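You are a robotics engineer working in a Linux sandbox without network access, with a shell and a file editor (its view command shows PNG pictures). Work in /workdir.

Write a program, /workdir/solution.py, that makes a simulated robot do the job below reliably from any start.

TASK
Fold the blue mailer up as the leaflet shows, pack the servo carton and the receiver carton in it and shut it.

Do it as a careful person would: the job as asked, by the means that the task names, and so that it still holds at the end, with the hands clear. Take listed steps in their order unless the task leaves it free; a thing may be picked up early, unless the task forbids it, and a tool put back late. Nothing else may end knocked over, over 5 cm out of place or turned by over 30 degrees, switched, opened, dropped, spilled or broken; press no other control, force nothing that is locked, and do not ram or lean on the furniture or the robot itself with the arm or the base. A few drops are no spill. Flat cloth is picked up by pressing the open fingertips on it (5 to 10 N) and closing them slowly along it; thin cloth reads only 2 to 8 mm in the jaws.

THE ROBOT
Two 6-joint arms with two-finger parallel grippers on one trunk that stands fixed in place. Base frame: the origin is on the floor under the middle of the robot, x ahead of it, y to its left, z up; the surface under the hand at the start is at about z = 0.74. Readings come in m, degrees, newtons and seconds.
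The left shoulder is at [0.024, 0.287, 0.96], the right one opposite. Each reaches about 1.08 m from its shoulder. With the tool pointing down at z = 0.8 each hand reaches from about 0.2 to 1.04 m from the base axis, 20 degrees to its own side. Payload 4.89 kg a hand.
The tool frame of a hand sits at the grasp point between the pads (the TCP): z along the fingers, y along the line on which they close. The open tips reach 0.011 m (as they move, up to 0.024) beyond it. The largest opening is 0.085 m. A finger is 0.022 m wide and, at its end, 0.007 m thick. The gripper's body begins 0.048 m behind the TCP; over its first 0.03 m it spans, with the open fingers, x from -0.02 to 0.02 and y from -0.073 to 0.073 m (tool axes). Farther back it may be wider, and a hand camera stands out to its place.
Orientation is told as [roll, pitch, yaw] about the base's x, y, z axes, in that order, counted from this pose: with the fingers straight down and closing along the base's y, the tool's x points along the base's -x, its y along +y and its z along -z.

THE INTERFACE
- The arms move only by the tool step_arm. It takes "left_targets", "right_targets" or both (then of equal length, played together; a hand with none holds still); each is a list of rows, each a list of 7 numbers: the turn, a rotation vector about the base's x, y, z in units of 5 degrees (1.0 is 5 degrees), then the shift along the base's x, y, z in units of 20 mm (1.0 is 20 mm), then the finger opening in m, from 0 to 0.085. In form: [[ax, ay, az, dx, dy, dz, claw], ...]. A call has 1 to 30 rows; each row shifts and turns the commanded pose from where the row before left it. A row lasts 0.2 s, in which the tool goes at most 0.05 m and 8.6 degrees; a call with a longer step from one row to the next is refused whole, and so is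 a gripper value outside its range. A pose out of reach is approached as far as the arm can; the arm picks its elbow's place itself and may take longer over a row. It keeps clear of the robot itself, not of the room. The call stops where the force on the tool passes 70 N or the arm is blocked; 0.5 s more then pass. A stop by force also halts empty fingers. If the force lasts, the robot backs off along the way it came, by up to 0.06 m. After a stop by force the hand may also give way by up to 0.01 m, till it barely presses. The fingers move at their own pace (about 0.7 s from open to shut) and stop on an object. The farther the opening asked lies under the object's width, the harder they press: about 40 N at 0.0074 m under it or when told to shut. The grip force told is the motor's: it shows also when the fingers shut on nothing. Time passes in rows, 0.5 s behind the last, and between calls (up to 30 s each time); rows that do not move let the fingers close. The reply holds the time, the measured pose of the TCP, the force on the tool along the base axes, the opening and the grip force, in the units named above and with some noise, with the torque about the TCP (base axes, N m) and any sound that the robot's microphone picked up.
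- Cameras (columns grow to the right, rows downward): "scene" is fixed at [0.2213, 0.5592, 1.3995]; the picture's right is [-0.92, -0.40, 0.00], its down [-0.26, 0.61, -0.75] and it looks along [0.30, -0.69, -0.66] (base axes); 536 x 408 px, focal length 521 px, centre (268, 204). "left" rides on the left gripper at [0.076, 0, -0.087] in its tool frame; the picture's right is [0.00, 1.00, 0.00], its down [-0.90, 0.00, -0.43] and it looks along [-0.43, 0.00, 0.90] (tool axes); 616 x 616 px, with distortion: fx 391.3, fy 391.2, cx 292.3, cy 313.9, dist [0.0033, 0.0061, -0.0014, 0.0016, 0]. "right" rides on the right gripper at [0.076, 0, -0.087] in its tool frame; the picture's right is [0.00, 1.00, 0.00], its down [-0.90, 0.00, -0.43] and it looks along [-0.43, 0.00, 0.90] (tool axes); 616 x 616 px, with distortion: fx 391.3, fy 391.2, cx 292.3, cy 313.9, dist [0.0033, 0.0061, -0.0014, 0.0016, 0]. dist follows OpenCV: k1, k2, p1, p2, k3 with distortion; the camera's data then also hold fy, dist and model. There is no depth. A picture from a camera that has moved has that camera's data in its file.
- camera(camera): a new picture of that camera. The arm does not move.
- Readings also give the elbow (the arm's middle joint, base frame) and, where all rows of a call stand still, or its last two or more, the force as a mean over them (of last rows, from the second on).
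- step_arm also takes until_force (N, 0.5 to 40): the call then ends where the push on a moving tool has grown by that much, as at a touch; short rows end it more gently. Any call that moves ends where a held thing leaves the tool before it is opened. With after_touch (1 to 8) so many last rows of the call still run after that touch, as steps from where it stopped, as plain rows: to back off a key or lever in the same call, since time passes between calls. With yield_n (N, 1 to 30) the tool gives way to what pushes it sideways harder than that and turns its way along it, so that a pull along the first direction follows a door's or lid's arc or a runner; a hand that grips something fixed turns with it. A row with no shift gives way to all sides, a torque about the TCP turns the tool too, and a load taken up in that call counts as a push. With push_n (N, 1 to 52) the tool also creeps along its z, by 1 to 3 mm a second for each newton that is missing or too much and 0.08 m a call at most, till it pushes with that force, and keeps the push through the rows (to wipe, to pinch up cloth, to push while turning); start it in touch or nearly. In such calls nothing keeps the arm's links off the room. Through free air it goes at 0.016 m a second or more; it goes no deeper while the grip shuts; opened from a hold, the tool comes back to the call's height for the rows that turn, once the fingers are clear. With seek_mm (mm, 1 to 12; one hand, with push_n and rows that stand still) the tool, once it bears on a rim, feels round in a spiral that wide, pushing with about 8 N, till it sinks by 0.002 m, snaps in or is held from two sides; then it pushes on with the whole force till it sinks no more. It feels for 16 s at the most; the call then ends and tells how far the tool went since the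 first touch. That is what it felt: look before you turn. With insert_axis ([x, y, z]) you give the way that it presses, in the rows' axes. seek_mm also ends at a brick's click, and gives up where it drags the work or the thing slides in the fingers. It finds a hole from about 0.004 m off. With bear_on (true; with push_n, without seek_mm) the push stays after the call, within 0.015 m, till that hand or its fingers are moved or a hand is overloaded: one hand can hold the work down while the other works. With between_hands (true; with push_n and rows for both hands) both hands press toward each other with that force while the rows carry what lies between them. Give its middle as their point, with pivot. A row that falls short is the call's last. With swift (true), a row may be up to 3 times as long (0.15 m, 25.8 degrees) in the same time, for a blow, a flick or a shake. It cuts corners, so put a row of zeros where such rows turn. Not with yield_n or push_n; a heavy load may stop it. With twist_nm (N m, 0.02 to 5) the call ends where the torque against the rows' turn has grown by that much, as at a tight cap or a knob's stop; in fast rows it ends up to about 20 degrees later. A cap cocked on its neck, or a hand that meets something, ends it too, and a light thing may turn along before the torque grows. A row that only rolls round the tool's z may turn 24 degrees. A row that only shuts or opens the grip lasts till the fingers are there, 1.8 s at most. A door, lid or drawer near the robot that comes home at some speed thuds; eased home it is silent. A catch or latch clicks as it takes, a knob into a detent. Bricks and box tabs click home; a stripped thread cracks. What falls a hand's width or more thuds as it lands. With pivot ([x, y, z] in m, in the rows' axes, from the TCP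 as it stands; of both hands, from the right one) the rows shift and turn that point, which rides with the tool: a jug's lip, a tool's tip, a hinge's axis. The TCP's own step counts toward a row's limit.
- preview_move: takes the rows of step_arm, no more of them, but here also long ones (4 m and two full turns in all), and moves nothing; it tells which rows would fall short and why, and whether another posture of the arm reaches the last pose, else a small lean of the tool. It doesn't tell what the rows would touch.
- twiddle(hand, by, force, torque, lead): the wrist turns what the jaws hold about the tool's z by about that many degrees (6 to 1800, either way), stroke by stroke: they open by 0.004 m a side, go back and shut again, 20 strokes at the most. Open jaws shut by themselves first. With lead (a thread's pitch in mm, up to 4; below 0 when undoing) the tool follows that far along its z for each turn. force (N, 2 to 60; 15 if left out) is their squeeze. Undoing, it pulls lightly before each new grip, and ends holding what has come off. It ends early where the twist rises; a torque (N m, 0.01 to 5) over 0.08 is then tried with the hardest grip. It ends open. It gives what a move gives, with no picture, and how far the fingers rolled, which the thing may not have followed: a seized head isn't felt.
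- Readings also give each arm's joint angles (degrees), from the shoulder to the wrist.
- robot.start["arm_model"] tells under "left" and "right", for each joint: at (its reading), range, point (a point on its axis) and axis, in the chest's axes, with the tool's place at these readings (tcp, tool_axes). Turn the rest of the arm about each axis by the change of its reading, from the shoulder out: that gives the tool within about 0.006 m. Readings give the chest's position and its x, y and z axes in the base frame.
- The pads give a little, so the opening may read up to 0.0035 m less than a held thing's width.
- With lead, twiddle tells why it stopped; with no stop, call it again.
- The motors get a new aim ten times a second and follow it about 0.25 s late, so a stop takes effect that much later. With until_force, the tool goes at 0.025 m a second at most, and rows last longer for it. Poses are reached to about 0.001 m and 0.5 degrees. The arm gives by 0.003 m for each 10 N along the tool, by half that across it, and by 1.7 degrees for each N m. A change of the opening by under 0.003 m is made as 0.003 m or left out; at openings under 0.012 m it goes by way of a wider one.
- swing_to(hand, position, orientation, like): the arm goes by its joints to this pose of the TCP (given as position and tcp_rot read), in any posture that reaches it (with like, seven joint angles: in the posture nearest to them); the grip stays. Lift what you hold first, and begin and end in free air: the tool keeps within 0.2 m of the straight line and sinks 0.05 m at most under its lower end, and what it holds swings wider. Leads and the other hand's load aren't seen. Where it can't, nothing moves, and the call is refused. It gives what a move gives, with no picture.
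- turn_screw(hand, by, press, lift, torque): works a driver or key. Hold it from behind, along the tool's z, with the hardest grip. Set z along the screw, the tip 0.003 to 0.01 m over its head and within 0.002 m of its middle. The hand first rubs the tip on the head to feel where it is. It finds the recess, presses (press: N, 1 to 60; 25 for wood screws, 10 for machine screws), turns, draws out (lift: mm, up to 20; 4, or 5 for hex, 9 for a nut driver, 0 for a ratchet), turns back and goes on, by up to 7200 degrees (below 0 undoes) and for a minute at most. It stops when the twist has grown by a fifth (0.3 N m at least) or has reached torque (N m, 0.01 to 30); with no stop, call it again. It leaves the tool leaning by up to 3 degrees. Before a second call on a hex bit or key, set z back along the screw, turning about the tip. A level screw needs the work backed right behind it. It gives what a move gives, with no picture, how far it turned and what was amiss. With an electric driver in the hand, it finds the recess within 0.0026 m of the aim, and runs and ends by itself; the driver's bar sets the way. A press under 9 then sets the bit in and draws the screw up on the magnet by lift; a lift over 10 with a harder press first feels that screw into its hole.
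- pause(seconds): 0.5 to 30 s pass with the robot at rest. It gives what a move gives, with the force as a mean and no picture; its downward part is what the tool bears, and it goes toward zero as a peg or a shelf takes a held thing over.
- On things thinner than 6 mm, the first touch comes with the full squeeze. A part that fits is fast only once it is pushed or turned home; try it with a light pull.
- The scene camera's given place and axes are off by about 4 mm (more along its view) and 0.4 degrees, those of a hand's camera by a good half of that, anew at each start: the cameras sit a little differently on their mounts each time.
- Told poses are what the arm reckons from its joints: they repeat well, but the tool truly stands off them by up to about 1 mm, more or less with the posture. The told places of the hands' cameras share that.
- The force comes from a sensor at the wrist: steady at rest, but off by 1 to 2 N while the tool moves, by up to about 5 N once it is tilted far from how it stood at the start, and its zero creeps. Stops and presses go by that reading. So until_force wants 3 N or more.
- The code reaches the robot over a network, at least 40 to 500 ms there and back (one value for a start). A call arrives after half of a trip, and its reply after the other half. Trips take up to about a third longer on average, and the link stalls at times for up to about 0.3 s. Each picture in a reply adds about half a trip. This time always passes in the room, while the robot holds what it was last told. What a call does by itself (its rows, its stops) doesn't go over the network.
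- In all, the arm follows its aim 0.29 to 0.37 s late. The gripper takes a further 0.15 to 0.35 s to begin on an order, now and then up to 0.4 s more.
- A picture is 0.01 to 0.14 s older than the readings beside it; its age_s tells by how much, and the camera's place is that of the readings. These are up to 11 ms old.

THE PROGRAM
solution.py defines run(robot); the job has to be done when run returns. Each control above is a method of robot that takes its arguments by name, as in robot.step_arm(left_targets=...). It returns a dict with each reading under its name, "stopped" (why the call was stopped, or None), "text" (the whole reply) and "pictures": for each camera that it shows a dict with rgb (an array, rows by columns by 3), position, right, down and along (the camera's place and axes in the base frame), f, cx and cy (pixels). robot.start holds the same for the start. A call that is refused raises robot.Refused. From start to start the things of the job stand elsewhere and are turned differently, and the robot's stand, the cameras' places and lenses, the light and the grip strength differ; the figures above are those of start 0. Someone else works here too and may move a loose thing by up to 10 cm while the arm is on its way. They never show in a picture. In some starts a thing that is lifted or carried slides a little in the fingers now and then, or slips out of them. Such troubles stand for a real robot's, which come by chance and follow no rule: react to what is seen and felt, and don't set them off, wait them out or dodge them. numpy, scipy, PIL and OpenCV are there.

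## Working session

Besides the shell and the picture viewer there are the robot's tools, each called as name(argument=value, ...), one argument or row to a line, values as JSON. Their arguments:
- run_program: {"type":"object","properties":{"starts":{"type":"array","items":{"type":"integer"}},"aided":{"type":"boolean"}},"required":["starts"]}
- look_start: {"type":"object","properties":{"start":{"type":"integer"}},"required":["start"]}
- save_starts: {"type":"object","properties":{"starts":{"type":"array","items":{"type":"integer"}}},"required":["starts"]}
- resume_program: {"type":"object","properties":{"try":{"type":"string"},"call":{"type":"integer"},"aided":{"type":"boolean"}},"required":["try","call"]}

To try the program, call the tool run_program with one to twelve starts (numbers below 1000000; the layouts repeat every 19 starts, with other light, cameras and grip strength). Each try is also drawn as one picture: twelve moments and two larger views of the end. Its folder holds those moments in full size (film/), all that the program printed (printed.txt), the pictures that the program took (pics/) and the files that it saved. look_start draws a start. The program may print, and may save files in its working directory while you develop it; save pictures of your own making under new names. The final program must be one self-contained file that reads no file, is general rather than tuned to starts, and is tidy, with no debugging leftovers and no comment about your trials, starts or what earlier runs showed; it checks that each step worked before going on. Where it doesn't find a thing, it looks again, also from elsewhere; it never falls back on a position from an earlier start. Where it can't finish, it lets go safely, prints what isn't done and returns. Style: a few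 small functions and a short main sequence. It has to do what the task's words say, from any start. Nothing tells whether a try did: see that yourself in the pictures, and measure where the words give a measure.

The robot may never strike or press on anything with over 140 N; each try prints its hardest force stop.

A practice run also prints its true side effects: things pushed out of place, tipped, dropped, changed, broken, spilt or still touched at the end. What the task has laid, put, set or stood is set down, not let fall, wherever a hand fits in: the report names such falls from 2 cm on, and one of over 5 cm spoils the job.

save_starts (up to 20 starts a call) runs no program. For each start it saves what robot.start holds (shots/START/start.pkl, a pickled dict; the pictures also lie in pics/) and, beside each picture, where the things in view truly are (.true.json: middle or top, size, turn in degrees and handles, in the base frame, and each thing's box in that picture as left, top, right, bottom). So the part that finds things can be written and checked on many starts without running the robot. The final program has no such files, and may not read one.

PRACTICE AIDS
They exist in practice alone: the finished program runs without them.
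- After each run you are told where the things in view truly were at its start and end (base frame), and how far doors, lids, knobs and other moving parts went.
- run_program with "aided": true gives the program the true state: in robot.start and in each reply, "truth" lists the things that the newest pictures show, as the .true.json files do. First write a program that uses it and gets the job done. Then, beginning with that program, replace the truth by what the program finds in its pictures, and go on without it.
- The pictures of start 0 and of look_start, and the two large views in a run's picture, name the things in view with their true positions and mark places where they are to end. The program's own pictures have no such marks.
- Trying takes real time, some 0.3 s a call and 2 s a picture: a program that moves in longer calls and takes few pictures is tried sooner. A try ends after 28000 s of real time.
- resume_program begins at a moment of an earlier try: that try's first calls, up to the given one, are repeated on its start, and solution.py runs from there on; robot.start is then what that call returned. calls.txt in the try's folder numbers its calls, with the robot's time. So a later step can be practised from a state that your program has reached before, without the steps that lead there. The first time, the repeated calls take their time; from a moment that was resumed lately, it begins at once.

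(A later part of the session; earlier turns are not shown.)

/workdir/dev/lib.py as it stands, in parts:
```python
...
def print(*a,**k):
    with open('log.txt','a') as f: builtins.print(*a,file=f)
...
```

run_program(
  starts=[95001,95007],
)

```text
start 95001: the program ran to its end; ended at 957 s after 424 calls; force stops 0; side effects: none; picture: runs/080_start95001/film.png
truly, at the start (base frame, m): blue mailer middle [0.58, -0.047, 0.741], turned -93.0 degrees; servo carton middle [0.626, 0.366, 0.749], turned -173.0 degrees; blue mailer inside top [0.584, -0.047, 0.743], turned -93.0 degrees; receiver carton middle [0.716, -0.247, 0.748], turned 23.0 degrees; blue mailer left inner wall middle [0.592, 0.152, 0.741], turned to 0.0 degrees (shut 90.0, open 0.0); blue mailer left wall top middle [0.59, 0.118, 0.741], turned to 0.0 degrees (shut 90.0, open 0.0); blue mailer left front ear middle [0.501, 0.078, 0.741], turned to -0.0 degrees (shut 90.0, open 0.0); blue mailer left outer wall middle [0.588, 0.083, 0.741], turned to -0.0 degrees (shut 90.0, open 0.0); blue mailer right inner wall middle [0.568, -0.245, 0.741], turned to 0.0 degrees (shut 90.0, open 0.0); blue mailer right wall top middle [0.57, -0.211, 0.741], turned to 0.0 degrees (shut 90.0, open 0.0); blue mailer right outer wall middle [0.572, -0.176, 0.741], turned to -0.0 degrees (shut 90.0, open 0.0); blue mailer left back ear middle [0.674, 0.068, 0.741], turned to 0.0 degrees (shut 90.0, open 0.0); blue mailer right front ear middle [0.487, -0.161, 0.741], turned to -0.0 degrees (shut 90.0, open 0.0); blue mailer right back ear middle [0.66, -0.172, 0.741], turned to 0.0 degrees (shut 90.0, open 0.0); blue mailer front wall middle [0.493, -0.041, 0.741], turned to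 0.0 degrees (shut 90.0, open 0.0); blue mailer right lid wing middle [0.748, -0.167, 0.741], turned to 0.0 degrees (shut 90.0, open 0.0)
truly, at the end (base frame, m): blue mailer middle [0.565, 0.001, 0.741], turned -88.0 degrees; blue mailer right wall top middle [0.568, -0.094, 0.804], turned to 91.8 degrees (shut 90.0, open 0.0); blue mailer left wall top middle [0.561, 0.097, 0.804], turned to 90.5 degrees (shut 90.0, open 0.0); blue mailer right outer wall middle [0.568, -0.097, 0.773], turned to 89.6 degrees (shut 90.0, open 0.0); blue mailer left outer wall middle [0.561, 0.1, 0.773], turned to 89.6 degrees (shut 90.0, open 0.0); blue mailer right inner wall middle [0.568, -0.09, 0.773], turned to 87.5 degrees (shut 90.0, open 0.0); blue mailer right lid wing middle [0.568, -0.084, 0.779], turned to 93.3 degrees (shut 90.0, open 0.0); blue mailer left lid wing middle [0.562, 0.087, 0.779], turned to 92.8 degrees (shut 90.0, open 0.0); blue mailer lid middle [0.565, 0.001, 0.802], turned to 91.2 degrees (shut 90.0, open 0.0); blue mailer front wall middle [0.508, -0.001, 0.773], turned to 89.2 degrees (shut 90.0, open 0.0); blue mailer tuck flap middle [0.511, 0.0, 0.772], turned to 88.4 degrees (shut 90.0, open 0.0); blue mailer back wall middle [0.62, 0.003, 0.773], turned to 91.2 degrees (shut 90.0, open 0.0)
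truly, parts that move: blue mailer left inner wall turns from 90 (shut) to 0 (open) degrees: 0 at the start, 0 to 109.1 on the way, 88.9 at the end; blue mailer left wall top turns from 90 (shut) to 0 (open) degrees: 0 at the start, 0 to 94.1 on the way, 90.5 at the end; blue mailer left front ear turns from 90 (shut) to 0 (open) degrees: -0 at the start, -47.6 to 152 on the way, 89.5 at the end; blue mailer left outer wall turns from 90 (shut) to 0 (open) degrees: -0 at the start, -0.2 to 90.4 on the way, 89.6 at the end; blue mailer right inner wall turns from 90 (shut) to 0 (open) degrees: 0 at the start, 0 to 108.9 on the way, 87.5 at the end; blue mailer right wall top turns from 90 (shut) to 0 (open) degrees: 0 at the start, 0 to 99.5 on the way, 91.8 at the end; blue mailer right outer wall turns from 90 (shut) to 0 (open) degrees: -0 at the start, -0 to 90.4 on the way, 89.6 at the end; blue mailer left back ear turns from 90 (shut) to 0 (open) degrees: 0 at the start, -58.1 to 150.1 on the way, 89.5 at the end
70s ['attempt', 'carry', 'carry_carton', 'go', 'follow', 'move'] stopped in row 7 (left hand): the force on the tool changed by as much as was asked; the commanded pose now lies on the row's line, as far along as th [0. 0. 1.] [-0.  0.  0.]
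101s ['attempt', 'carry', 'carry_carton', 'go', 'follow', 'move'] stopped in row 7 (right hand): the force on the tool changed by as much as was asked; the commanded pose now lies on the row's line, as far along as t [1. 1. 1.] [-1.  1.  2.]
716s ['attempt', 'carry', 'carry_carton', 'go', 'follow', 'move'] stopped in row 7 (left hand): the force on the tool changed by as much as was asked; the commanded pose now lies on the row's line, as far along as th [ 1. -0.  1.] [-1.  0.  0.]
757s ['attempt', 'carry', 'carry_carton', 'go', 'follow', 'move'] stopped in row 8 (right hand): the force on the tool changed by as much as was asked; the commanded pose now lies on the row's line, as far along as t [ 0. -1.  1.] [-1. -0.  1.]
The mailer is folded, packed and shut.

start 95007: the program ran to its end; ended at 1058 s after 470 calls; force stops 0; side effects: none; picture: runs/080_start95007/film.png
truly, at the start (base frame, m): blue mailer middle [0.592, 0.04, 0.741], turned -85.0 degrees; servo carton middle [0.6, 0.495, 0.749], turned -66.0 degrees; blue mailer inside top [0.595, 0.041, 0.743], turned -85.0 degrees; receiver carton middle [0.551, -0.264, 0.748], turned 126.0 degrees; blue mailer right inner wall middle [0.609, -0.158, 0.741], turned to 0.0 degrees (shut 90.0, open 0.0); blue mailer right wall top middle [0.606, -0.124, 0.741], turned to 0.0 degrees (shut 90.0, open 0.0); blue mailer right outer wall middle [0.603, -0.089, 0.741], turned to -0.0 degrees (shut 90.0, open 0.0); blue mailer right back ear middle [0.688, -0.071, 0.741], turned to 0.0 degrees (shut 90.0, open 0.0); blue mailer right front ear middle [0.516, -0.087, 0.741], turned to -0.0 degrees (shut 90.0, open 0.0); blue mailer right lid wing middle [0.775, -0.054, 0.741], turned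 to 0.0 degrees (shut 90.0, open 0.0); blue mailer back wall middle [0.679, 0.048, 0.741], turned to -0.0 degrees (shut 90.0, open 0.0); blue mailer left inner wall middle [0.574, 0.239, 0.741], turned to 0.0 degrees (shut 90.0, open 0.0); blue mailer front wall middle [0.504, 0.033, 0.741], turned to 0.0 degrees (shut 90.0, open 0.0); blue mailer lid middle [0.765, 0.056, 0.741], turned to -0.0 degrees (shut 90.0, open 0.0); blue mailer left wall top middle [0.577, 0.205, 0.741], turned to 0.0 degrees (shut 90.0, open 0.0); blue mailer left back ear middle [0.667, 0.168, 0.741], turned to 0.0 degrees (shut 90.0, open 0.0)
truly, at the end (base frame, m): blue mailer middle [0.563, 0.002, 0.741], turned -88.0 degrees; blue mailer right wall top middle [0.566, -0.093, 0.804], turned to 91.8 degrees (shut 90.0, open 0.0); blue mailer left wall top middle [0.561, 0.097, 0.804], turned to 90.5 degrees (shut 90.0, open 0.0); blue mailer right outer wall middle [0.566, -0.096, 0.773], turned to 89.6 degrees (shut 90.0, open 0.0); blue mailer left outer wall middle [0.561, 0.101, 0.773], turned to 89.6 degrees (shut 90.0, open 0.0); blue mailer right lid wing middle [0.567, -0.084, 0.779], turned to 92.0 degrees (shut 90.0, open 0.0); blue mailer right inner wall middle [0.566, -0.089, 0.773], turned to 87.6 degrees (shut 90.0, open 0.0); blue mailer left inner wall middle [0.561, 0.093, 0.773], turned to 88.8 degrees (shut 90.0, open 0.0); blue mailer left lid wing middle [0.562, 0.088, 0.779], turned to 93.9 degrees (shut 90.0, open 0.0); blue mailer lid middle [0.564, 0.002, 0.802], turned to 91.2 degrees (shut 90.0, open 0.0); blue mailer front wall middle [0.506, 0.001, 0.773], turned to 89.2 degrees (shut 90.0, open 0.0); blue mailer tuck flap middle [0.509, 0.001, 0.772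], turned to 88.4 degrees (shut 90.0, open 0.0); blue mailer back wall middle [0.619, 0.004, 0.773], turned to 91.2 degrees (shut 90.0, open 0.0)
truly, parts that move: blue mailer right inner wall turns from 90 (shut) to 0 (open) degrees: 0 at the start, 0 to 108.7 on the way, 87.6 at the end; blue mailer right wall top turns from 90 (shut) to 0 (open) degrees: 0 at the start, 0 to 99.5 on the way, 91.8 at the end; blue mailer right outer wall turns from 90 (shut) to 0 (open) degrees: -0 at the start, -0 to 90.4 on the way, 89.6 at the end; blue mailer right back ear turns from 90 (shut) to 0 (open) degrees: 0 at the start, -51.3 to 150.1 on the way, 89.5 at the end; blue mailer right front ear turns from 90 (shut) to 0 (open) degrees: -0 at the start, -50 to 152.1 on the way, 89.5 at the end; blue mailer right lid wing turns from 90 (shut) to 0 (open) degrees: 0 at the start, 0 to 158 on the way, 92 at the end; blue mailer back wall turns from 90 (shut) to 0 (open) degrees: -0 at the start, -0 to 154.6 on the way, 91.2 at the end; blue mailer left inner wall turns from 90 (shut) to 0 (open) degrees: 0 at the start, 0 to 109.3 on the way, 88.8 at the end
74s ['attempt', 'carry', 'carry_carton', 'go', 'follow', 'move'] stopped in row 7 (right hand): the force on the tool changed by as much as was asked; the commanded pose now lies on the row's line, as far along as t [ 0.  0. -0.] [ 0. -0.  0.]
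A step failed at 160 s: the front wall is not in the fingers.
A step failed at 243 s: the result does not look as it should.
755s ['<lambda>', 'lock_side', 'roll_side', 'pinch', 'follow', 'move'] stopped in row 2 (right hand): the held thing left the tool; the commanded pose is now the measured one [3. 1. 2.] [-0.  2.  1.]
820s ['attempt', 'carry', 'carry_carton', 'go', 'follow', 'move'] stopped in row 7 (left hand): the force on the tool changed by as much as was asked; the commanded pose now lies on the row's line, as far along as th [-0. -0.  1.] [0. 1. 0.]
861s ['attempt', 'carry', 'carry_carton', 'go', 'follow', 'move'] stopped in row 7 (right hand): the force on the tool changed by as much as was asked; the commanded pose now lies on the row's line, as far along as t [ 1.  0. -0.] [-0.  1.  1.]
The mailer is folded, packed and shut.
```

```bash
cd /workdir/runs; python - <<'E'
import numpy as np
def load(r):
    L=[l.split() for l in open(r+'/calls.txt')]
    t=np.array([0]+[float(l[1]) for l in L]); return [(int(l[0]),t[i+1],t[i+1]-t[i],l[3]) for i,l in enumerate(L)]
def align(a,b):
    n,m=len(a),len(b); D=np.zeros((n+1,m+1)); D[:,0]=np.arange(n+1)*0.7; D[0]=np.arange(m+1)*0.7
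    c=lambda x,y: min(3,abs(x[2]-y[2]))+5*(x[3]!=y[3])
    for i in range(n):
        for j in range(m): D[i+1,j+1]=min(D[i,j]+c(a[i],b[j]),D[i,j+1]+.7,D[i+1,j]+.7)
    i,j=n,m; out=[]
    while i and j:
        if np.isclose(D[i,j],D[i-1,j-1]+c(a[i-1],b[j-1])):
            if c(a[i-1],b[j-1])>0.6: out.append(f'~{a[i-1][0]}@{a[i-1][1]:.0f}({a[i-1][2]:.1f} vs {b[j-1][2]:.1f})')
            i-=1;j-=1
        elif np.isclose(D[i,j],D[i-1,j]+.7): out.append(f'+{a[i-1][0]}@{a[i-1][1]:.0f}({a[i-1][2]:.1f})'); i-=1
        else: out.append(f'-@{a[i-1][1]:.0f}({b[j-1][2]:.1f})'); j-=1
    return out[::-1]
for x,y in (('079_start95001','080_start95001'),('079_start95007','080_start95001')):
    print(x,' '.join(align(load(x),load(y))));print()
E
```

```text
079_start95001 +77@146(1.3) +78@147(1.6) ~79@150(2.7 vs 3.6) +90@171(2.2) +91@175(4.0) +92@180(4.8) +93@182(2.0) +95@184(0.1) +96@184(0.3) +97@188(3.7) +100@197(1.8) +101@198(1.1) +102@200(2.0) +103@202(2.4) +104@202(0.1) +105@205(2.3) +106@208(3.5) +108@212(2.4) +110@218(3.3) +111@221(3.6) +112@224(2.7) +113@226(2.0) +114@227(1.3) +115@231(4.0) +116@234(2.4) +117@234(0.1) +119@238(4.2) +120@241(2.9) +121@245(3.8) +123@248(1.1) +124@250(2.0) +125@252(2.3) +126@252(0.2) +127@254(2.0) +129@259(1.3) +130@261(2.1) +131@263(2.2) +132@266(3.1) +134@272(1.4) +135@274(2.1) +136@274(0.2) +138@279(3.1) +139@283(3.8) +140@284(1.7) ~161@342(3.1 vs 2.3) ~173@390(3.0 vs 2.1) ~181@406(3.2 vs 2.3) ~194@447(3.9 vs 3.2) ~200@463(2.4 vs 3.1) ~213@510(4.3 vs 5.2) ~218@520(4.9 vs 4.1) ~245@598(2.0 vs 1.3) ~246@600(2.4 vs 3.2) +253@610(1.1) +254@611(1.2) ~292@681(2.2 vs 3.0) ~296@689(4.5 vs 3.7) +307@708(1.2) +309@711(1.2) +314@721(1.4) ~347@784(3.0 vs 2.1) +370@825(0.3) +371@826(0.3) +372@828(2.0) +373@830(2.6) +374@830(0.1) +375@833(2.7) +377@835(2.2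) +378@838(3.2) +379@840(2.0) +380@842(1.1) +381@844(2.4) +383@846(2.1) +384@848(1.4) +385@850(2.9) +386@852(2.1) +387@854(1.2) +389@856(0.2) +390@856(0.3) +392@861(1.7) ~404@884(6.0 vs 6.7) -@884(1.6) -@1067(1.1)

079_start95007 ~3@7(2.9 vs 2.3) -@54(0.2) -@54(2.9) -@55(2.2) ~26@58(3.9 vs 3.1) -@58(1.6) -@58(1.3) -@58(1.8) -@58(2.3) -@58(1.6) -@58(2.2) -@58(1.7) -@58(0.2) -@58(2.6) -@59(2.8) -@61(0.1) -@64(0.2) -@66(3.1) -@66(1.6) +56@113(1.4) +57@114(1.1) ~107@237(7.6 vs 6.7) ~115@269(3.1 vs 2.1) ~123@286(3.2 vs 2.3) ~164@408(2.1 vs 1.2) ~165@410(2.3 vs 3.2) ~178@457(4.2 vs 5.0) ~182@463(3.4 vs 2.8) ~187@476(2.1 vs 1.3) ~188@478(2.4 vs 3.2) +193@485(1.4) +200@497(1.4) -@528(1.8) ~218@532(1.8 vs 1.1) +223@540(1.5) ~234@560(2.2 vs 3.0) ~238@568(4.7 vs 3.7) ~242@576(2.1 vs 1.1) ~243@579(2.3 vs 3.2) +251@589(1.2) +255@598(1.4) ~271@629(1.2 vs 2.0) ~287@657(4.2 vs 5.0) +289@659(0.1) +290@659(0.1) +291@662(2.9) +292@665(2.8) +294@669(4.3) +296@671(2.1) +298@676(1.6) +299@680(3.8) +300@682(2.0) +302@684(0.1) +304@687(2.1) +307@694(4.1) +308@694(0.1) ~318@717(2.6 vs 1.2) ~333@743(2.2 vs 1.6) ~363@808(1.8 vs 2.6)
```

```bash
cd /workdir/runs; python - <<'E'
def show(r,a,b):
    L=[l.split() for l in open(r+'/calls.txt')]
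    t=[0]+[float(l[1]) for l in L]
    print(r,' '.join(f"{l[0]}:{t[i+1]-t[i]:.1f}{'' if l[3]=='step_arm' else l[3][0]}" for i,l in enumerate(L) if a<=int(l[0])<=b))
show('079_start95007',176,290); show('080_start95001',194,300); show('079_start95001',240,350)
E
cd /workdir; cat > solution.py <<'E'
def run(robot):
    print(robot.start["stopped"]); print(robot.start["text"][:700])
E
```

```text
079_start95007 176:3.4 177:1.6 178:4.2 179:2.2 180:0.1c 181:0.1c 182:3.4 183:4.2 184:3.7 185:2.0 186:1.1 187:2.1 188:2.4 189:0.0c 190:2.0 191:1.8 192:1.9 193:1.4 194:1.3 195:1.2 196:1.2 197:2.9 198:2.6p 199:1.5 200:1.4 201:1.4 202:1.3 203:1.2 204:1.1 205:1.2 206:1.1 207:4.0 208:2.6p 209:2.5 210:2.0 211:6.7 212:1.0 213:1.4 214:1.3 215:1.4 216:1.7 217:1.2 218:1.8 219:1.2 220:1.1 221:1.2 222:2.5 223:1.5 224:2.0 225:1.7 226:1.8 227:1.1 228:1.2 229:1.1 230:1.2 231:1.6p 232:1.7 233:4.7 234:2.2 235:0.1c 236:0.1c 237:2.7 238:4.7 239:3.7 240:1.8 241:1.1 242:2.1 243:2.3 244:0.2c 245:1.9 246:1.7 247:2.0 248:1.4 249:1.3 250:1.1 251:1.2 252:3.0 253:2.6p 254:1.5 255:1.4 256:1.3 257:1.4 258:1.1 259:1.2 260:1.1 261:4.0 262:2.6p 263:2.5 264:2.0 265:6.8 266:0.9 267:1.3 268:1.4 269:1.4 270:1.1 271:1.2 272:1.5 273:1.8 274:1.2 275:1.3 276:1.4 277:2.9 278:1.8 279:1.7 280:1.8 281:1.1 282:1.2 283:1.1 284:1.2 285:1.6p 286:1.7 287:4.2 288:2.2 289:0.1c 290:0.1c
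080_start95001 194:2.2 195:0.1c 196:0.3c 197:2.8 198:4.0 199:3.8 200:1.8 201:1.2 202:1.3 203:3.2 204:0.1c 205:2.2 206:1.9 207:2.0 208:1.3 209:1.4 210:1.1 211:3.0 212:2.7p 213:1.5 214:1.4 215:1.3 216:1.4 217:1.1 218:1.2 219:1.2 220:4.0 221:2.6p 222:2.6 223:1.9 224:6.8 225:1.0 226:1.3 227:1.4 228:1.3 229:1.8 230:1.7 231:1.2 232:1.1 233:1.4 234:1.3 235:1.3 236:2.6 237:2.0 238:1.9 239:1.7 240:1.2 241:1.1 242:1.2 243:1.1 244:1.7p 245:1.8 246:4.3 247:3.0 248:0.2c 249:0.2c 250:2.9 251:3.7 252:3.8 253:1.7 254:1.2 255:1.1 256:3.2 257:0.2c 258:2.1 259:1.7 260:2.0 261:1.3 262:1.4 263:1.1 264:2.9 265:2.7p 266:1.6 267:1.3 268:1.4 269:1.3 270:1.2 271:1.1 272:4.1 273:2.7p 274:2.5 275:2.0 276:6.7 277:1.0 278:1.4 279:1.3 280:1.3 281:1.2 282:2.0 283:1.7 284:1.2 285:1.3 286:1.4 287:1.3 288:2.6 289:2.0 290:1.8 291:1.7 292:1.2 293:1.1 294:1.2 295:1.1 296:1.7p 297:1.8 298:5.0 299:2.1 300:0.2c
079_start95001 240:2.6 241:4.2 242:3.8 243:1.8 244:1.1 245:2.0 246:2.4 247:0.1c 248:2.0 249:1.8 250:1.9 251:1.4 252:1.4 253:1.1 254:1.2 255:1.1 256:3.0 257:2.6p 258:1.6 259:1.4 260:1.3 261:1.4 262:1.1 263:1.2 264:1.1 265:4.0 266:2.7p 267:2.5 268:2.0 269:6.7 270:1.0 271:1.3 272:1.4 273:1.3 274:1.8 275:1.7 276:1.2 277:1.1 278:1.2 279:1.1 280:1.2 281:2.3 282:2.0 283:1.7 284:1.8 285:1.2 286:1.1 287:1.2 288:1.1 289:1.7p 290:1.7 291:4.4 292:2.2 293:0.2c 294:0.2c 295:2.8 296:4.5 297:3.8 298:1.8 299:1.1 300:1.2 301:3.2 302:0.1c 303:2.1 304:1.8 305:2.0 306:1.3 307:1.2 308:1.3 309:1.2 310:1.1 311:3.0 312:2.7p 313:1.5 314:1.4 315:1.3 316:1.4 317:1.1 318:1.2 319:1.2 320:3.9 321:2.7p 322:2.5 323:2.0 324:6.8 325:0.9 326:1.4 327:1.4 328:1.3 329:1.7 330:1.8 331:1.2 332:1.1 333:1.4 334:1.4 335:1.3 336:2.4 337:2.0 338:1.9 339:1.8 340:1.1 341:1.2 342:1.1 343:1.2 344:1.6p 345:1.8 346:5.0 347:3.0 348:0.2c 349:0.5c 350:2.9
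```

resume_program(
  try="079_start95001",
  call=79,
)

```text
start 95001: the program ran to its end; ended at 150 s after 0 calls; force stops 1, the hardest at 70 N; side effects: spares box is still touched; picture: runs/081_start95001/film.png
truly, at the start (base frame, m): blue mailer middle [0.58, -0.047, 0.741], turned -93.0 degrees; servo carton middle [0.626, 0.366, 0.749], turned -173.0 degrees; blue mailer inside top [0.584, -0.047, 0.743], turned -93.0 degrees; receiver carton middle [0.716, -0.247, 0.748], turned 23.0 degrees; blue mailer left inner wall middle [0.592, 0.152, 0.741], turned to 0.0 degrees (shut 90.0, open 0.0); blue mailer left wall top middle [0.59, 0.118, 0.741], turned to 0.0 degrees (shut 90.0, open 0.0); blue mailer left front ear middle [0.501, 0.078, 0.741], turned to -0.0 degrees (shut 90.0, open 0.0); blue mailer left outer wall middle [0.588, 0.083, 0.741], turned to -0.0 degrees (shut 90.0, open 0.0); blue mailer right inner wall middle [0.568, -0.245, 0.741], turned to 0.0 degrees (shut 90.0, open 0.0); blue mailer right wall top middle [0.57, -0.211, 0.741], turned to 0.0 degrees (shut 90.0, open 0.0); blue mailer right outer wall middle [0.572, -0.176, 0.741], turned to -0.0 degrees (shut 90.0, open 0.0); blue mailer left back ear middle [0.674, 0.068, 0.741], turned to 0.0 degrees (shut 90.0, open 0.0); blue mailer right front ear middle [0.487, -0.161, 0.741], turned to -0.0 degrees (shut 90.0, open 0.0); blue mailer right back ear middle [0.66, -0.172, 0.741], turned to 0.0 degrees (shut 90.0, open 0.0); blue mailer front wall middle [0.493, -0.041, 0.741], turned to 0.0 degrees (shut 90.0, open 0.0); blue mailer right lid wing middle [0.748, -0.167, 0.741], turned to 0.0 degrees (shut 90.0, open 0.0)
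truly, at the end (base frame, m): blue mailer middle [0.582, -0.047, 0.741], turned -93.0 degrees; servo carton middle [0.629, 0.434, 0.749], turned 180.0 degrees; blue mailer inside top [0.586, -0.047, 0.743], turned -93.0 degrees; receiver carton middle [0.718, -0.41, 0.748], turned 0.0 degrees; blue mailer front wall middle [0.495, -0.042, 0.742], turned to 0.1 degrees (shut 90.0, open 0.0); blue mailer right front ear middle [0.49, -0.162, 0.742], turned to 0.1 degrees (shut 90.0, open 0.0); blue mailer back wall middle [0.671, -0.051, 0.741], turned to 0.0 degrees (shut 90.0, open 0.0); blue mailer left outer wall middle [0.589, 0.083, 0.742], turned to 0.5 degrees (shut 90.0, open 0.0); blue mailer left back ear middle [0.675, 0.069, 0.742], turned to 0.0 degrees (shut 90.0, open 0.0); blue mailer right outer wall middle [0.576, -0.177, 0.742], turned to 0.2 degrees (shut 90.0, open 0.0); blue mailer left front ear middle [0.502, 0.077, 0.742], turned to 0.0 degrees (shut 90.0, open 0.0); blue mailer left wall top middle [0.591, 0.118, 0.742], turned to -0.0 degrees (shut 90.0, open 0.0); blue mailer left inner wall middle [0.592, 0.152, 0.742], turned to -0.0 degrees (shut 90.0, open 0.0); blue mailer right back ear middle [0.663, -0.171, 0.742], turned to 0.2 degrees (shut 90.0, open 0.0); blue mailer lid middle [0.757, -0.056, 0.742], turned to -0.0 degrees (shut 90.0, open 0.0); blue mailer left lid wing middle [0.763, 0.055, 0.742], turned to 0.0 degrees (shut 90.0, open 0.0)
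truly, parts that move: blue mailer left inner wall turns from 90 (shut) to 0 (open) degrees: 0 at the start, 0 to 0 on the way, -0 at the end; blue mailer left wall top turns from 90 (shut) to 0 (open) degrees: 0 at the start, 0 to 0 on the way, -0 at the end; blue mailer left front ear turns from 90 (shut) to 0 (open) degrees: -0 at the start, -0 to -0 on the way, 0 at the end; blue mailer left outer wall turns from 90 (shut) to 0 (open) degrees: -0 at the start, -0 to 0.5 on the way, 0.5 at the end; blue mailer right inner wall turns from 90 (shut) to 0 (open) degrees: 0 at the start, 0 to 0 on the way, 0 at the end; blue mailer right wall top turns from 90 (shut) to 0 (open) degrees: 0 at the start, -0.1 to 0 on the way, -0.1 at the end; blue mailer right outer wall turns from 90 (shut) to 0 (open) degrees: -0 at the start, -0 to 0.2 on the way, 0.2 at the end; blue mailer left back ear turns from 90 (shut) to 0 (open) degrees: 0 at the start, 0 to 0 on the way, 0 at the end
None
time_s: 150.0
left_position: [0.5865, -0.0138, 0.7628]
left_tcp_rot: [-45.7, -0.8, 0.0]
left_ft_force: [-4.9, 6.6, 48.9]
left_moment: [-0.35, 0.39, -0.08]
left_opening: 0.0016
left_finger_force: 2.3
left_joint angles: [13.2, 45.2, 0.0, 108.8, 167.8, 45.9, 18.5]
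left_elbow: [0.3519, 0.3449, 1.259]
right_position: [0.5108, -0.0781, 0.7786]
right_tcp_rot: [-3.3, 0.2, 86.6]
right_ft_force: [-0.5, 0.2, 0.4]
right_moment: [-0.04, -0.07, 0.01]
right_opening: 0.0852
right_finger_force: 0.1
right_joint angles: [24.2, 29.3, 0.0, 114.3, 146.4, 91.6, -62.5]
right_elbow: [0.247, -0.3279, 1.331]
right joints allow a turn about the tool's z of: [230.0, -110.0]
chest position: [-0.0008, 0.0002, 0.96]
chest
```

resume_program(
  try="079_start95007",
  call=222,
)

```text
start 95007: the program ran to its end; ended at 538 s after 0 calls; force stops 0; side effects: spares box is still touched; spares box left side is still touched; spares box left inner is still touched; picture: runs/082_start95007/film.png
truly, at the start (base frame, m): blue mailer middle [0.592, 0.04, 0.741], turned -85.0 degrees; servo carton middle [0.6, 0.495, 0.749], turned -66.0 degrees; blue mailer inside top [0.595, 0.041, 0.743], turned -85.0 degrees; receiver carton middle [0.551, -0.264, 0.748], turned 126.0 degrees; blue mailer right inner wall middle [0.609, -0.158, 0.741], turned to 0.0 degrees (shut 90.0, open 0.0); blue mailer right wall top middle [0.606, -0.124, 0.741], turned to 0.0 degrees (shut 90.0, open 0.0); blue mailer right outer wall middle [0.603, -0.089, 0.741], turned to -0.0 degrees (shut 90.0, open 0.0); blue mailer right back ear middle [0.688, -0.071, 0.741], turned to 0.0 degrees (shut 90.0, open 0.0); blue mailer right front ear middle [0.516, -0.087, 0.741], turned to -0.0 degrees (shut 90.0, open 0.0); blue mailer right lid wing middle [0.775, -0.054, 0.741], turned to 0.0 degrees (shut 90.0, open 0.0); blue mailer back wall middle [0.679, 0.048, 0.741], turned to -0.0 degrees (shut 90.0, open 0.0); blue mailer left inner wall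 middle [0.574, 0.239, 0.741], turned to 0.0 degrees (shut 90.0, open 0.0); blue mailer front wall middle [0.504, 0.033, 0.741], turned to 0.0 degrees (shut 90.0, open 0.0); blue mailer lid middle [0.765, 0.056, 0.741], turned to -0.0 degrees (shut 90.0, open 0.0); blue mailer left wall top middle [0.577, 0.205, 0.741], turned to 0.0 degrees (shut 90.0, open 0.0); blue mailer left back ear middle [0.667, 0.168, 0.741], turned to 0.0 degrees (shut 90.0, open 0.0)
truly, at the end (base frame, m): blue mailer middle [0.565, 0.003, 0.741], turned -88.0 degrees; servo carton middle [0.6, 0.495, 0.749], turned -66.0 degrees; blue mailer inside top [0.569, 0.003, 0.743], turned -88.0 degrees; blue mailer left outer wall middle [0.562, 0.102, 0.773], turned to 89.7 degrees (shut 90.0, open 0.0); blue mailer left inner wall middle [0.562, 0.095, 0.775], turned to 99.8 degrees (shut 90.0, open 0.0); blue mailer left front ear middle [0.529, 0.097, 0.773], turned to 89.5 degrees (shut 90.0, open 0.0); blue mailer left wall top middle [0.562, 0.098, 0.805], turned to 80.5 degrees (shut 90.0, open 0.0); blue mailer left back ear middle [0.594, 0.099, 0.773], turned to 89.5 degrees (shut 90.0, open 0.0); blue mailer front wall middle [0.507, 0.002, 0.773], turned to 87.7 degrees (shut 90.0, open 0.0); blue mailer right front ear middle [0.535, -0.093, 0.773], turned to 88.1 degrees (shut 90.0, open 0.0); blue mailer right back ear middle [0.6, -0.092, 0.773], turned to 86.7 degrees (shut 90.0, open 0.0); blue mailer back wall middle [0.622, 0.005, 0.773], turned to 87.7 degrees (shut 90.0, open 0.0); blue mailer right outer wall middle [0.569, -0.127, 0.742], turned to 0.1 degrees (shut 90.0, open 0.0); blue mailer left lid wing middle [0.621, 0.115, 0.86], turned to 1.0 degrees (shut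 90.0, open 0.0); blue mailer lid middle [0.625, 0.005, 0.859], turned to 0.7 degrees (shut 90.0, open 0.0); blue mailer tuck flap middle [0.627, 0.005, 0.942], turned to 0.9 degrees (shut 90.0, open 0.0)
truly, parts that move: blue mailer right inner wall turns from 90 (shut) to 0 (open) degrees: 0 at the start, 0 to 0 on the way, -0 at the end; blue mailer right wall top turns from 90 (shut) to 0 (open) degrees: 0 at the start, 0 to 0 on the way, -0 at the end; blue mailer right outer wall turns from 90 (shut) to 0 (open) degrees: -0 at the start, -0 to 0.2 on the way, 0.1 at the end; blue mailer right back ear turns from 90 (shut) to 0 (open) degrees: 0 at the start, -52.4 to 148.5 on the way, 86.7 at the end; blue mailer right front ear turns from 90 (shut) to 0 (open) degrees: -0 at the start, -49.9 to 150.5 on the way, 88.1 at the end; blue mailer right lid wing turns from 90 (shut) to 0 (open) degrees: 0 at the start, 0 to 0.2 on the way, 0.2 at the end; blue mailer back wall turns from 90 (shut) to 0 (open) degrees: -0 at the start, -0 to 155 on the way, 87.7 at the end; blue mailer left inner wall turns from 90 (shut) to 0 (open) degrees: 0 at the start, 0 to 108.7 on the way, 99.8 at the end
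None
time_s: 538.2
left_position: [0.5586, 0.0984, 0.7703]
left_tcp_rot: [-0.1, 0.2, 1.8]
left_ft_force: [2.0, -0.1, -0.6]
left_moment: [0.09, 0.09, 0.0]
left_opening: 0.0091
left_finger_force: 11.4
left_joint angles: [19.7, 33.0, 0.0, 107.8, 140.7, 89.8, 21.5]
left_elbow: [0.276, 0.3351, 1.3159]
right_position: [0.5576, -0.0343, 0.7687]
right_tcp_rot: [-0.2, -20.3, 91.6]
right_ft_force: [-3.7, 0.2, 32.4]
right_moment: [-0.17, 0.06, 0.01]
right_opening: 0.0
right_finger_force: 20.0
right_joint angles: [17.8, 35.3, 0.0, 110.0, 151.3, 70.6, -72.7]
right_elbow: [0.292, -0.338, 1.3072]
left joints allow a turn about the tool's z of: [190.0, -150.0]
chest position: [-0.0004, -0.0001, 0.9602]
chest axe
```

```bash
cd /workdir; cat solution.py | head -3; cp solution.py dev/stub.py; cp dev/main_v079.py solution.py; cmp solution.py runs/079_start95001/solution.py && cmp solution.py runs/078_start95000/solution.py && cmp solution.py dev/main.py && echo "restored, identical to the tested file"; wc -l solution.py; ls runs | tail -4
```

```text
def run(robot):
    print(robot.start["stopped"]); print(robot.start["text"][:700])
restored, identical to the tested file
1216 solution.py
080_start95001
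080_start95007
081_start95001
082_start95007
```

```bash
cd /workdir; cat > solution.py <<'E'
def run(robot):
    r = robot.start
    print(r["stopped"], r["left_position"], r["left_ft_force"], r["right_position"], r["right_ft_force"])
E
python - <<'E'
def show(r,a,b):
    L=[l.split() for l in open('/workdir/runs/'+r+'/calls.txt')]
    t=[0]+[float(l[1]) for l in L]
    print(r,' '.join(f"{l[0]}:{t[i+1]-t[i]:.1f}{'' if l[3]=='step_arm' else l[3][0]}" for i,l in enumerate(L) if a<=int(l[0])<=b))
show('079_start95007',288,426); show('080_start95001',299,424)
E
```

```text
079_start95007 288:2.2 289:0.1c 290:0.1c 291:2.9 292:2.8 293:0.1c 294:4.3 295:0.1c 296:2.1 297:3.1 298:1.6 299:3.8 300:2.0 301:2.4 302:0.1c 303:0.2c 304:2.1 305:2.9 306:0.2c 307:4.1 308:0.1c 309:2.1 310:3.1 311:1.6 312:1.1 313:2.4 314:0.1c 315:2.0 316:1.4 317:6.7 318:2.6 319:2.3 320:1.5 321:2.1 322:2.6 323:2.4 324:0.1c 325:0.1c 326:2.2 327:2.3 328:0.1c 329:2.6 330:0.1c 331:2.2 332:3.2 333:2.2 334:1.1 335:2.4 336:0.1c 337:2.0 338:1.3 339:6.8 340:1.2 341:2.6 342:1.6 343:2.1 344:2.6 345:2.3 346:0.1c 347:0.2c 348:2.1 349:3.4 350:1.7 351:1.2 352:1.1 353:2.4 354:0.1c 355:2.2 356:4.6 357:2.1 358:3.8 359:6.6p 360:2.1 361:1.8 362:1.5 363:1.8 364:1.7 365:4.6 366:2.1 367:0.1c 368:0.2c 369:3.0 370:3.2 371:1.7 372:1.2 373:1.1 374:2.4 375:0.1c 376:2.0 377:3.9 378:6.0 379:5.6p 380:3.6 381:1.6 382:2.1 383:1.8 384:3.0 385:2.1 386:0.1c 387:0.2c 388:2.6 389:3.4 390:1.7 391:1.2 392:1.1 393:2.4 394:0.1c 395:2.0 396:3.9 397:6.0 398:5.6p 399:3.5 400:1.6 401:2.2 402:1.7 403:3.0 404:2.1 405:0.1c 406:0.2c 407:2.8 408:5.4 409:1.9 410:4.4 411:6.8 412:1.9 413:5.2 414:1.1 415:1.2 416:1.1 417:1.2 418:1.1 419:5.6p 420:2.6 421:1.4 422:4.1 423:2.4 424:0.1c 425:0.1c 426:3.3
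080_start95001 299:2.1 300:0.2c 301:0.3c 302:3.0 303:2.3 304:0.2c 305:2.6 306:0.2c 307:2.2 308:3.2 309:1.7 310:1.2 311:2.3 312:0.2c 313:2.0 314:1.4 315:6.7 316:1.2 317:2.3 318:1.6 319:2.1 320:2.6 321:2.3 322:0.2c 323:0.2c 324:2.3 325:2.5 326:0.2c 327:2.5 328:0.2c 329:1.9 330:3.1 331:1.6 332:1.2 333:2.3 334:0.2c 335:2.0 336:1.4 337:6.7 338:1.6 339:2.4 340:1.5 341:2.2 342:2.5 343:2.4 344:0.2c 345:0.2c 346:2.3 347:3.3 348:1.8 349:1.2 350:1.1 351:2.3 352:0.2c 353:2.1 354:4.5 355:2.0 356:3.8 357:6.6p 358:2.0 359:1.7 360:1.4 361:2.6 362:1.7 363:4.6 364:2.1 365:0.2c 366:0.3c 367:2.8 368:3.1 369:1.8 370:1.1 371:1.2 372:2.3 373:0.2c 374:2.0 375:3.9 376:6.0 377:5.6p 378:3.6 379:1.5 380:1.8 381:1.8 382:2.9 383:2.2 384:0.1c 385:0.3c 386:2.8 387:3.3 388:1.8 389:1.2 390:1.1 391:2.4 392:0.2c 393:2.0 394:3.9 395:6.0 396:5.6p 397:3.6 398:1.5 399:2.2 400:1.8 401:2.9 402:2.2 403:0.2c 404:0.2c 405:2.8 406:5.3 407:2.0 408:4.3 409:6.8 410:2.0 411:5.1 412:1.2 413:1.2 414:1.1 415:1.2 416:1.1 417:5.7p 418:2.6 419:1.3 420:4.2 421:2.3 422:0.2c 423:0.3c 424:2.9
```

resume_program(
  try="079_start95001",
  call=77,
)

```text
start 95001: the program ran to its end; ended at 146 s after 0 calls; force stops 1, the hardest at 70 N; side effects: spares box is still touched; picture: runs/083_start95001/film.png
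truly, at the start (base frame, m): blue mailer middle [0.58, -0.047, 0.741], turned -93.0 degrees; servo carton middle [0.626, 0.366, 0.749], turned -173.0 degrees; blue mailer inside top [0.584, -0.047, 0.743], turned -93.0 degrees; receiver carton middle [0.716, -0.247, 0.748], turned 23.0 degrees; blue mailer left inner wall middle [0.592, 0.152, 0.741], turned to 0.0 degrees (shut 90.0, open 0.0); blue mailer left wall top middle [0.59, 0.118, 0.741], turned to 0.0 degrees (shut 90.0, open 0.0); blue mailer left front ear middle [0.501, 0.078, 0.741], turned to -0.0 degrees (shut 90.0, open 0.0); blue mailer left outer wall middle [0.588, 0.083, 0.741], turned to -0.0 degrees (shut 90.0, open 0.0); blue mailer right inner wall middle [0.568, -0.245, 0.741], turned to 0.0 degrees (shut 90.0, open 0.0); blue mailer right wall top middle [0.57, -0.211, 0.741], turned to 0.0 degrees (shut 90.0, open 0.0); blue mailer right outer wall middle [0.572, -0.176, 0.741], turned to -0.0 degrees (shut 90.0, open 0.0); blue mailer left back ear middle [0.674, 0.068, 0.741], turned to 0.0 degrees (shut 90.0, open 0.0); blue mailer right front ear middle [0.487, -0.161, 0.741], turned to -0.0 degrees (shut 90.0, open 0.0); blue mailer right back ear middle [0.66, -0.172, 0.741], turned to 0.0 degrees (shut 90.0, open 0.0); blue mailer front wall middle [0.493, -0.041, 0.741], turned to 0.0 degrees (shut 90.0, open 0.0); blue mailer right lid wing middle [0.748, -0.167, 0.741], turned to 0.0 degrees (shut 90.0, open 0.0)
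truly, at the end (base frame, m): blue mailer middle [0.582, -0.047, 0.741], turned -93.0 degrees; servo carton middle [0.629, 0.434, 0.749], turned 180.0 degrees; blue mailer inside top [0.586, -0.047, 0.743], turned -93.0 degrees; receiver carton middle [0.718, -0.41, 0.748], turned 0.0 degrees; blue mailer front wall middle [0.495, -0.042, 0.742], turned to 0.0 degrees (shut 90.0, open 0.0); blue mailer right front ear middle [0.49, -0.162, 0.742], turned to 0.1 degrees (shut 90.0, open 0.0); blue mailer back wall middle [0.67, -0.051, 0.742], turned to 0.0 degrees (shut 90.0, open 0.0); blue mailer left outer wall middle [0.589, 0.083, 0.742], turned to 0.5 degrees (shut 90.0, open 0.0); blue mailer right outer wall middle [0.576, -0.177, 0.742], turned to 0.2 degrees (shut 90.0, open 0.0); blue mailer left back ear middle [0.675, 0.069, 0.742], turned to 0.0 degrees (shut 90.0, open 0.0); blue mailer left front ear middle [0.502, 0.077, 0.742], turned to 0.0 degrees (shut 90.0, open 0.0); blue mailer left wall top middle [0.591, 0.118, 0.742], turned to -0.0 degrees (shut 90.0, open 0.0); blue mailer left inner wall middle [0.592, 0.152, 0.742], turned to -0.0 degrees (shut 90.0, open 0.0); blue mailer right back ear middle [0.663, -0.171, 0.742], turned to 0.2 degrees (shut 90.0, open 0.0); blue mailer lid middle [0.757, -0.055, 0.742], turned to -0.0 degrees (shut 90.0, open 0.0); blue mailer left lid wing middle [0.762, 0.055, 0.742], turned to 0.0 degrees (shut 90.0, open 0.0)
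truly, parts that move: blue mailer left inner wall turns from 90 (shut) to 0 (open) degrees: 0 at the start, 0 to 0 on the way, -0 at the end; blue mailer left wall top turns from 90 (shut) to 0 (open) degrees: 0 at the start, 0 to 0 on the way, -0 at the end; blue mailer left front ear turns from 90 (shut) to 0 (open) degrees: -0 at the start, -0 to -0 on the way, 0 at the end; blue mailer left outer wall turns from 90 (shut) to 0 (open) degrees: -0 at the start, -0 to 0.5 on the way, 0.5 at the end; blue mailer right inner wall turns from 90 (shut) to 0 (open) degrees: 0 at the start, 0 to 0 on the way, 0 at the end; blue mailer right wall top turns from 90 (shut) to 0 (open) degrees: 0 at the start, -0.1 to 0 on the way, -0.1 at the end; blue mailer right outer wall turns from 90 (shut) to 0 (open) degrees: -0 at the start, -0 to 0.2 on the way, 0.2 at the end; blue mailer left back ear turns from 90 (shut) to 0 (open) degrees: 0 at the start, 0 to 0 on the way, 0 at the end
stopped in row 4 (left hand): the force on the tool passed its limit at 70 N (the readings are from after the stop); the commanded pose is now the measured one [0.5864, -0.0146, 0.7638] [-1.1, 2.9, 6.2] [0.5036, -0.078, 0.7529] [-0.5, -0.8, 3.6]
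```

resume_program(
  try="079_start95007",
  call=289,
)

```text
start 95007: the program ran to its end; ended at 659 s after 0 calls; force stops 1, the hardest at 70 N; side effects: none; picture: runs/084_start95007/film.png
truly, at the start (base frame, m): blue mailer middle [0.592, 0.04, 0.741], turned -85.0 degrees; servo carton middle [0.6, 0.495, 0.749], turned -66.0 degrees; blue mailer inside top [0.595, 0.041, 0.743], turned -85.0 degrees; receiver carton middle [0.551, -0.264, 0.748], turned 126.0 degrees; blue mailer right inner wall middle [0.609, -0.158, 0.741], turned to 0.0 degrees (shut 90.0, open 0.0); blue mailer right wall top middle [0.606, -0.124, 0.741], turned to 0.0 degrees (shut 90.0, open 0.0); blue mailer right outer wall middle [0.603, -0.089, 0.741], turned to -0.0 degrees (shut 90.0, open 0.0); blue mailer right back ear middle [0.688, -0.071, 0.741], turned to 0.0 degrees (shut 90.0, open 0.0); blue mailer right front ear middle [0.516, -0.087, 0.741], turned to -0.0 degrees (shut 90.0, open 0.0); blue mailer right lid wing middle [0.775, -0.054, 0.741], turned to 0.0 degrees (shut 90.0, open 0.0); blue mailer back wall middle [0.679, 0.048, 0.741], turned to -0.0 degrees (shut 90.0, open 0.0); blue mailer left inner wall middle [0.574, 0.239, 0.741], turned to 0.0 degrees (shut 90.0, open 0.0); blue mailer front wall middle [0.504, 0.033, 0.741], turned to 0.0 degrees (shut 90.0, open 0.0); blue mailer lid middle [0.765, 0.056, 0.741], turned to -0.0 degrees (shut 90.0, open 0.0); blue mailer left wall top middle [0.577, 0.205, 0.741], turned to 0.0 degrees (shut 90.0, open 0.0); blue mailer left back ear middle [0.667, 0.168, 0.741], turned to 0.0 degrees (shut 90.0, open 0.0)
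truly, at the end (base frame, m): blue mailer middle [0.566, 0.002, 0.741], turned -89.0 degrees; servo carton middle [0.6, 0.495, 0.749], turned -66.0 degrees; blue mailer inside top [0.57, 0.002, 0.743], turned -89.0 degrees; receiver carton middle [0.547, -0.44, 0.748], turned -180.0 degrees; blue mailer tuck flap middle [0.623, 0.004, 0.942], turned to 0.8 degrees (shut 90.0, open 0.0); blue mailer left lid wing middle [0.62, 0.114, 0.86], turned to 0.9 degrees (shut 90.0, open 0.0); blue mailer right lid wing middle [0.625, -0.107, 0.86], turned to 0.2 degrees (shut 90.0, open 0.0); blue mailer left wall top middle [0.564, 0.097, 0.804], turned to 92.8 degrees (shut 90.0, open 0.0); blue mailer right wall top middle [0.568, -0.093, 0.804], turned to 93.5 degrees (shut 90.0, open 0.0); blue mailer lid middle [0.623, 0.004, 0.859], turned to 0.6 degrees (shut 90.0, open 0.0); blue mailer left outer wall middle [0.564, 0.101, 0.773], turned to 89.6 degrees (shut 90.0, open 0.0); blue mailer right outer wall middle [0.568, -0.096, 0.773], turned to 89.6 degrees (shut 90.0, open 0.0); blue mailer left inner wall middle [0.564, 0.094, 0.773], turned to 86.5 degrees (shut 90.0, open 0.0); blue mailer right inner wall middle [0.568, -0.089, 0.773], turned to 85.8 degrees (shut 90.0, open 0.0); blue mailer front wall middle [0.509, 0.001, 0.773], turned to 89.4 degrees (shut 90.0, open 0.0); blue mailer back wall middle [0.623, 0.004, 0.773], turned to 89.3 degrees (shut 90.0, open 0.0)
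truly, parts that move: blue mailer right inner wall turns from 90 (shut) to 0 (open) degrees: 0 at the start, 0 to 85.8 on the way, 85.8 at the end; blue mailer right wall top turns from 90 (shut) to 0 (open) degrees: 0 at the start, 0 to 93.5 on the way, 93.5 at the end; blue mailer right outer wall turns from 90 (shut) to 0 (open) degrees: -0 at the start, -0 to 90.4 on the way, 89.6 at the end; blue mailer right back ear turns from 90 (shut) to 0 (open) degrees: 0 at the start, 0 to 90 on the way, 89.5 at the end; blue mailer right front ear turns from 90 (shut) to 0 (open) degrees: -0 at the start, -0 to 90.1 on the way, 89.5 at the end; blue mailer right lid wing turns from 90 (shut) to 0 (open) degrees: 0 at the start, 0 to 0.2 on the way, 0.2 at the end; blue mailer back wall turns from 90 (shut) to 0 (open) degrees: -0 at the start, -0 to 89.3 on the way, 89.3 at the end; blue mailer left inner wall turns from 90 (shut) to 0 (open) degrees: 0 at the start, 0 to 99.8 on the way, 86.5 at the end
None [0.4753, 0.177, 1.0687] [3.2, 1.0, -1.9] [0.474, -0.1708, 1.0689] [0.4, -0.3, 0.1]
```

```bash
cd /workdir; cp solution.py dev/stub.py; cp dev/main_v079.py solution.py; cmp solution.py runs/079_start95001/solution.py && echo restored
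```

```text
restored
```

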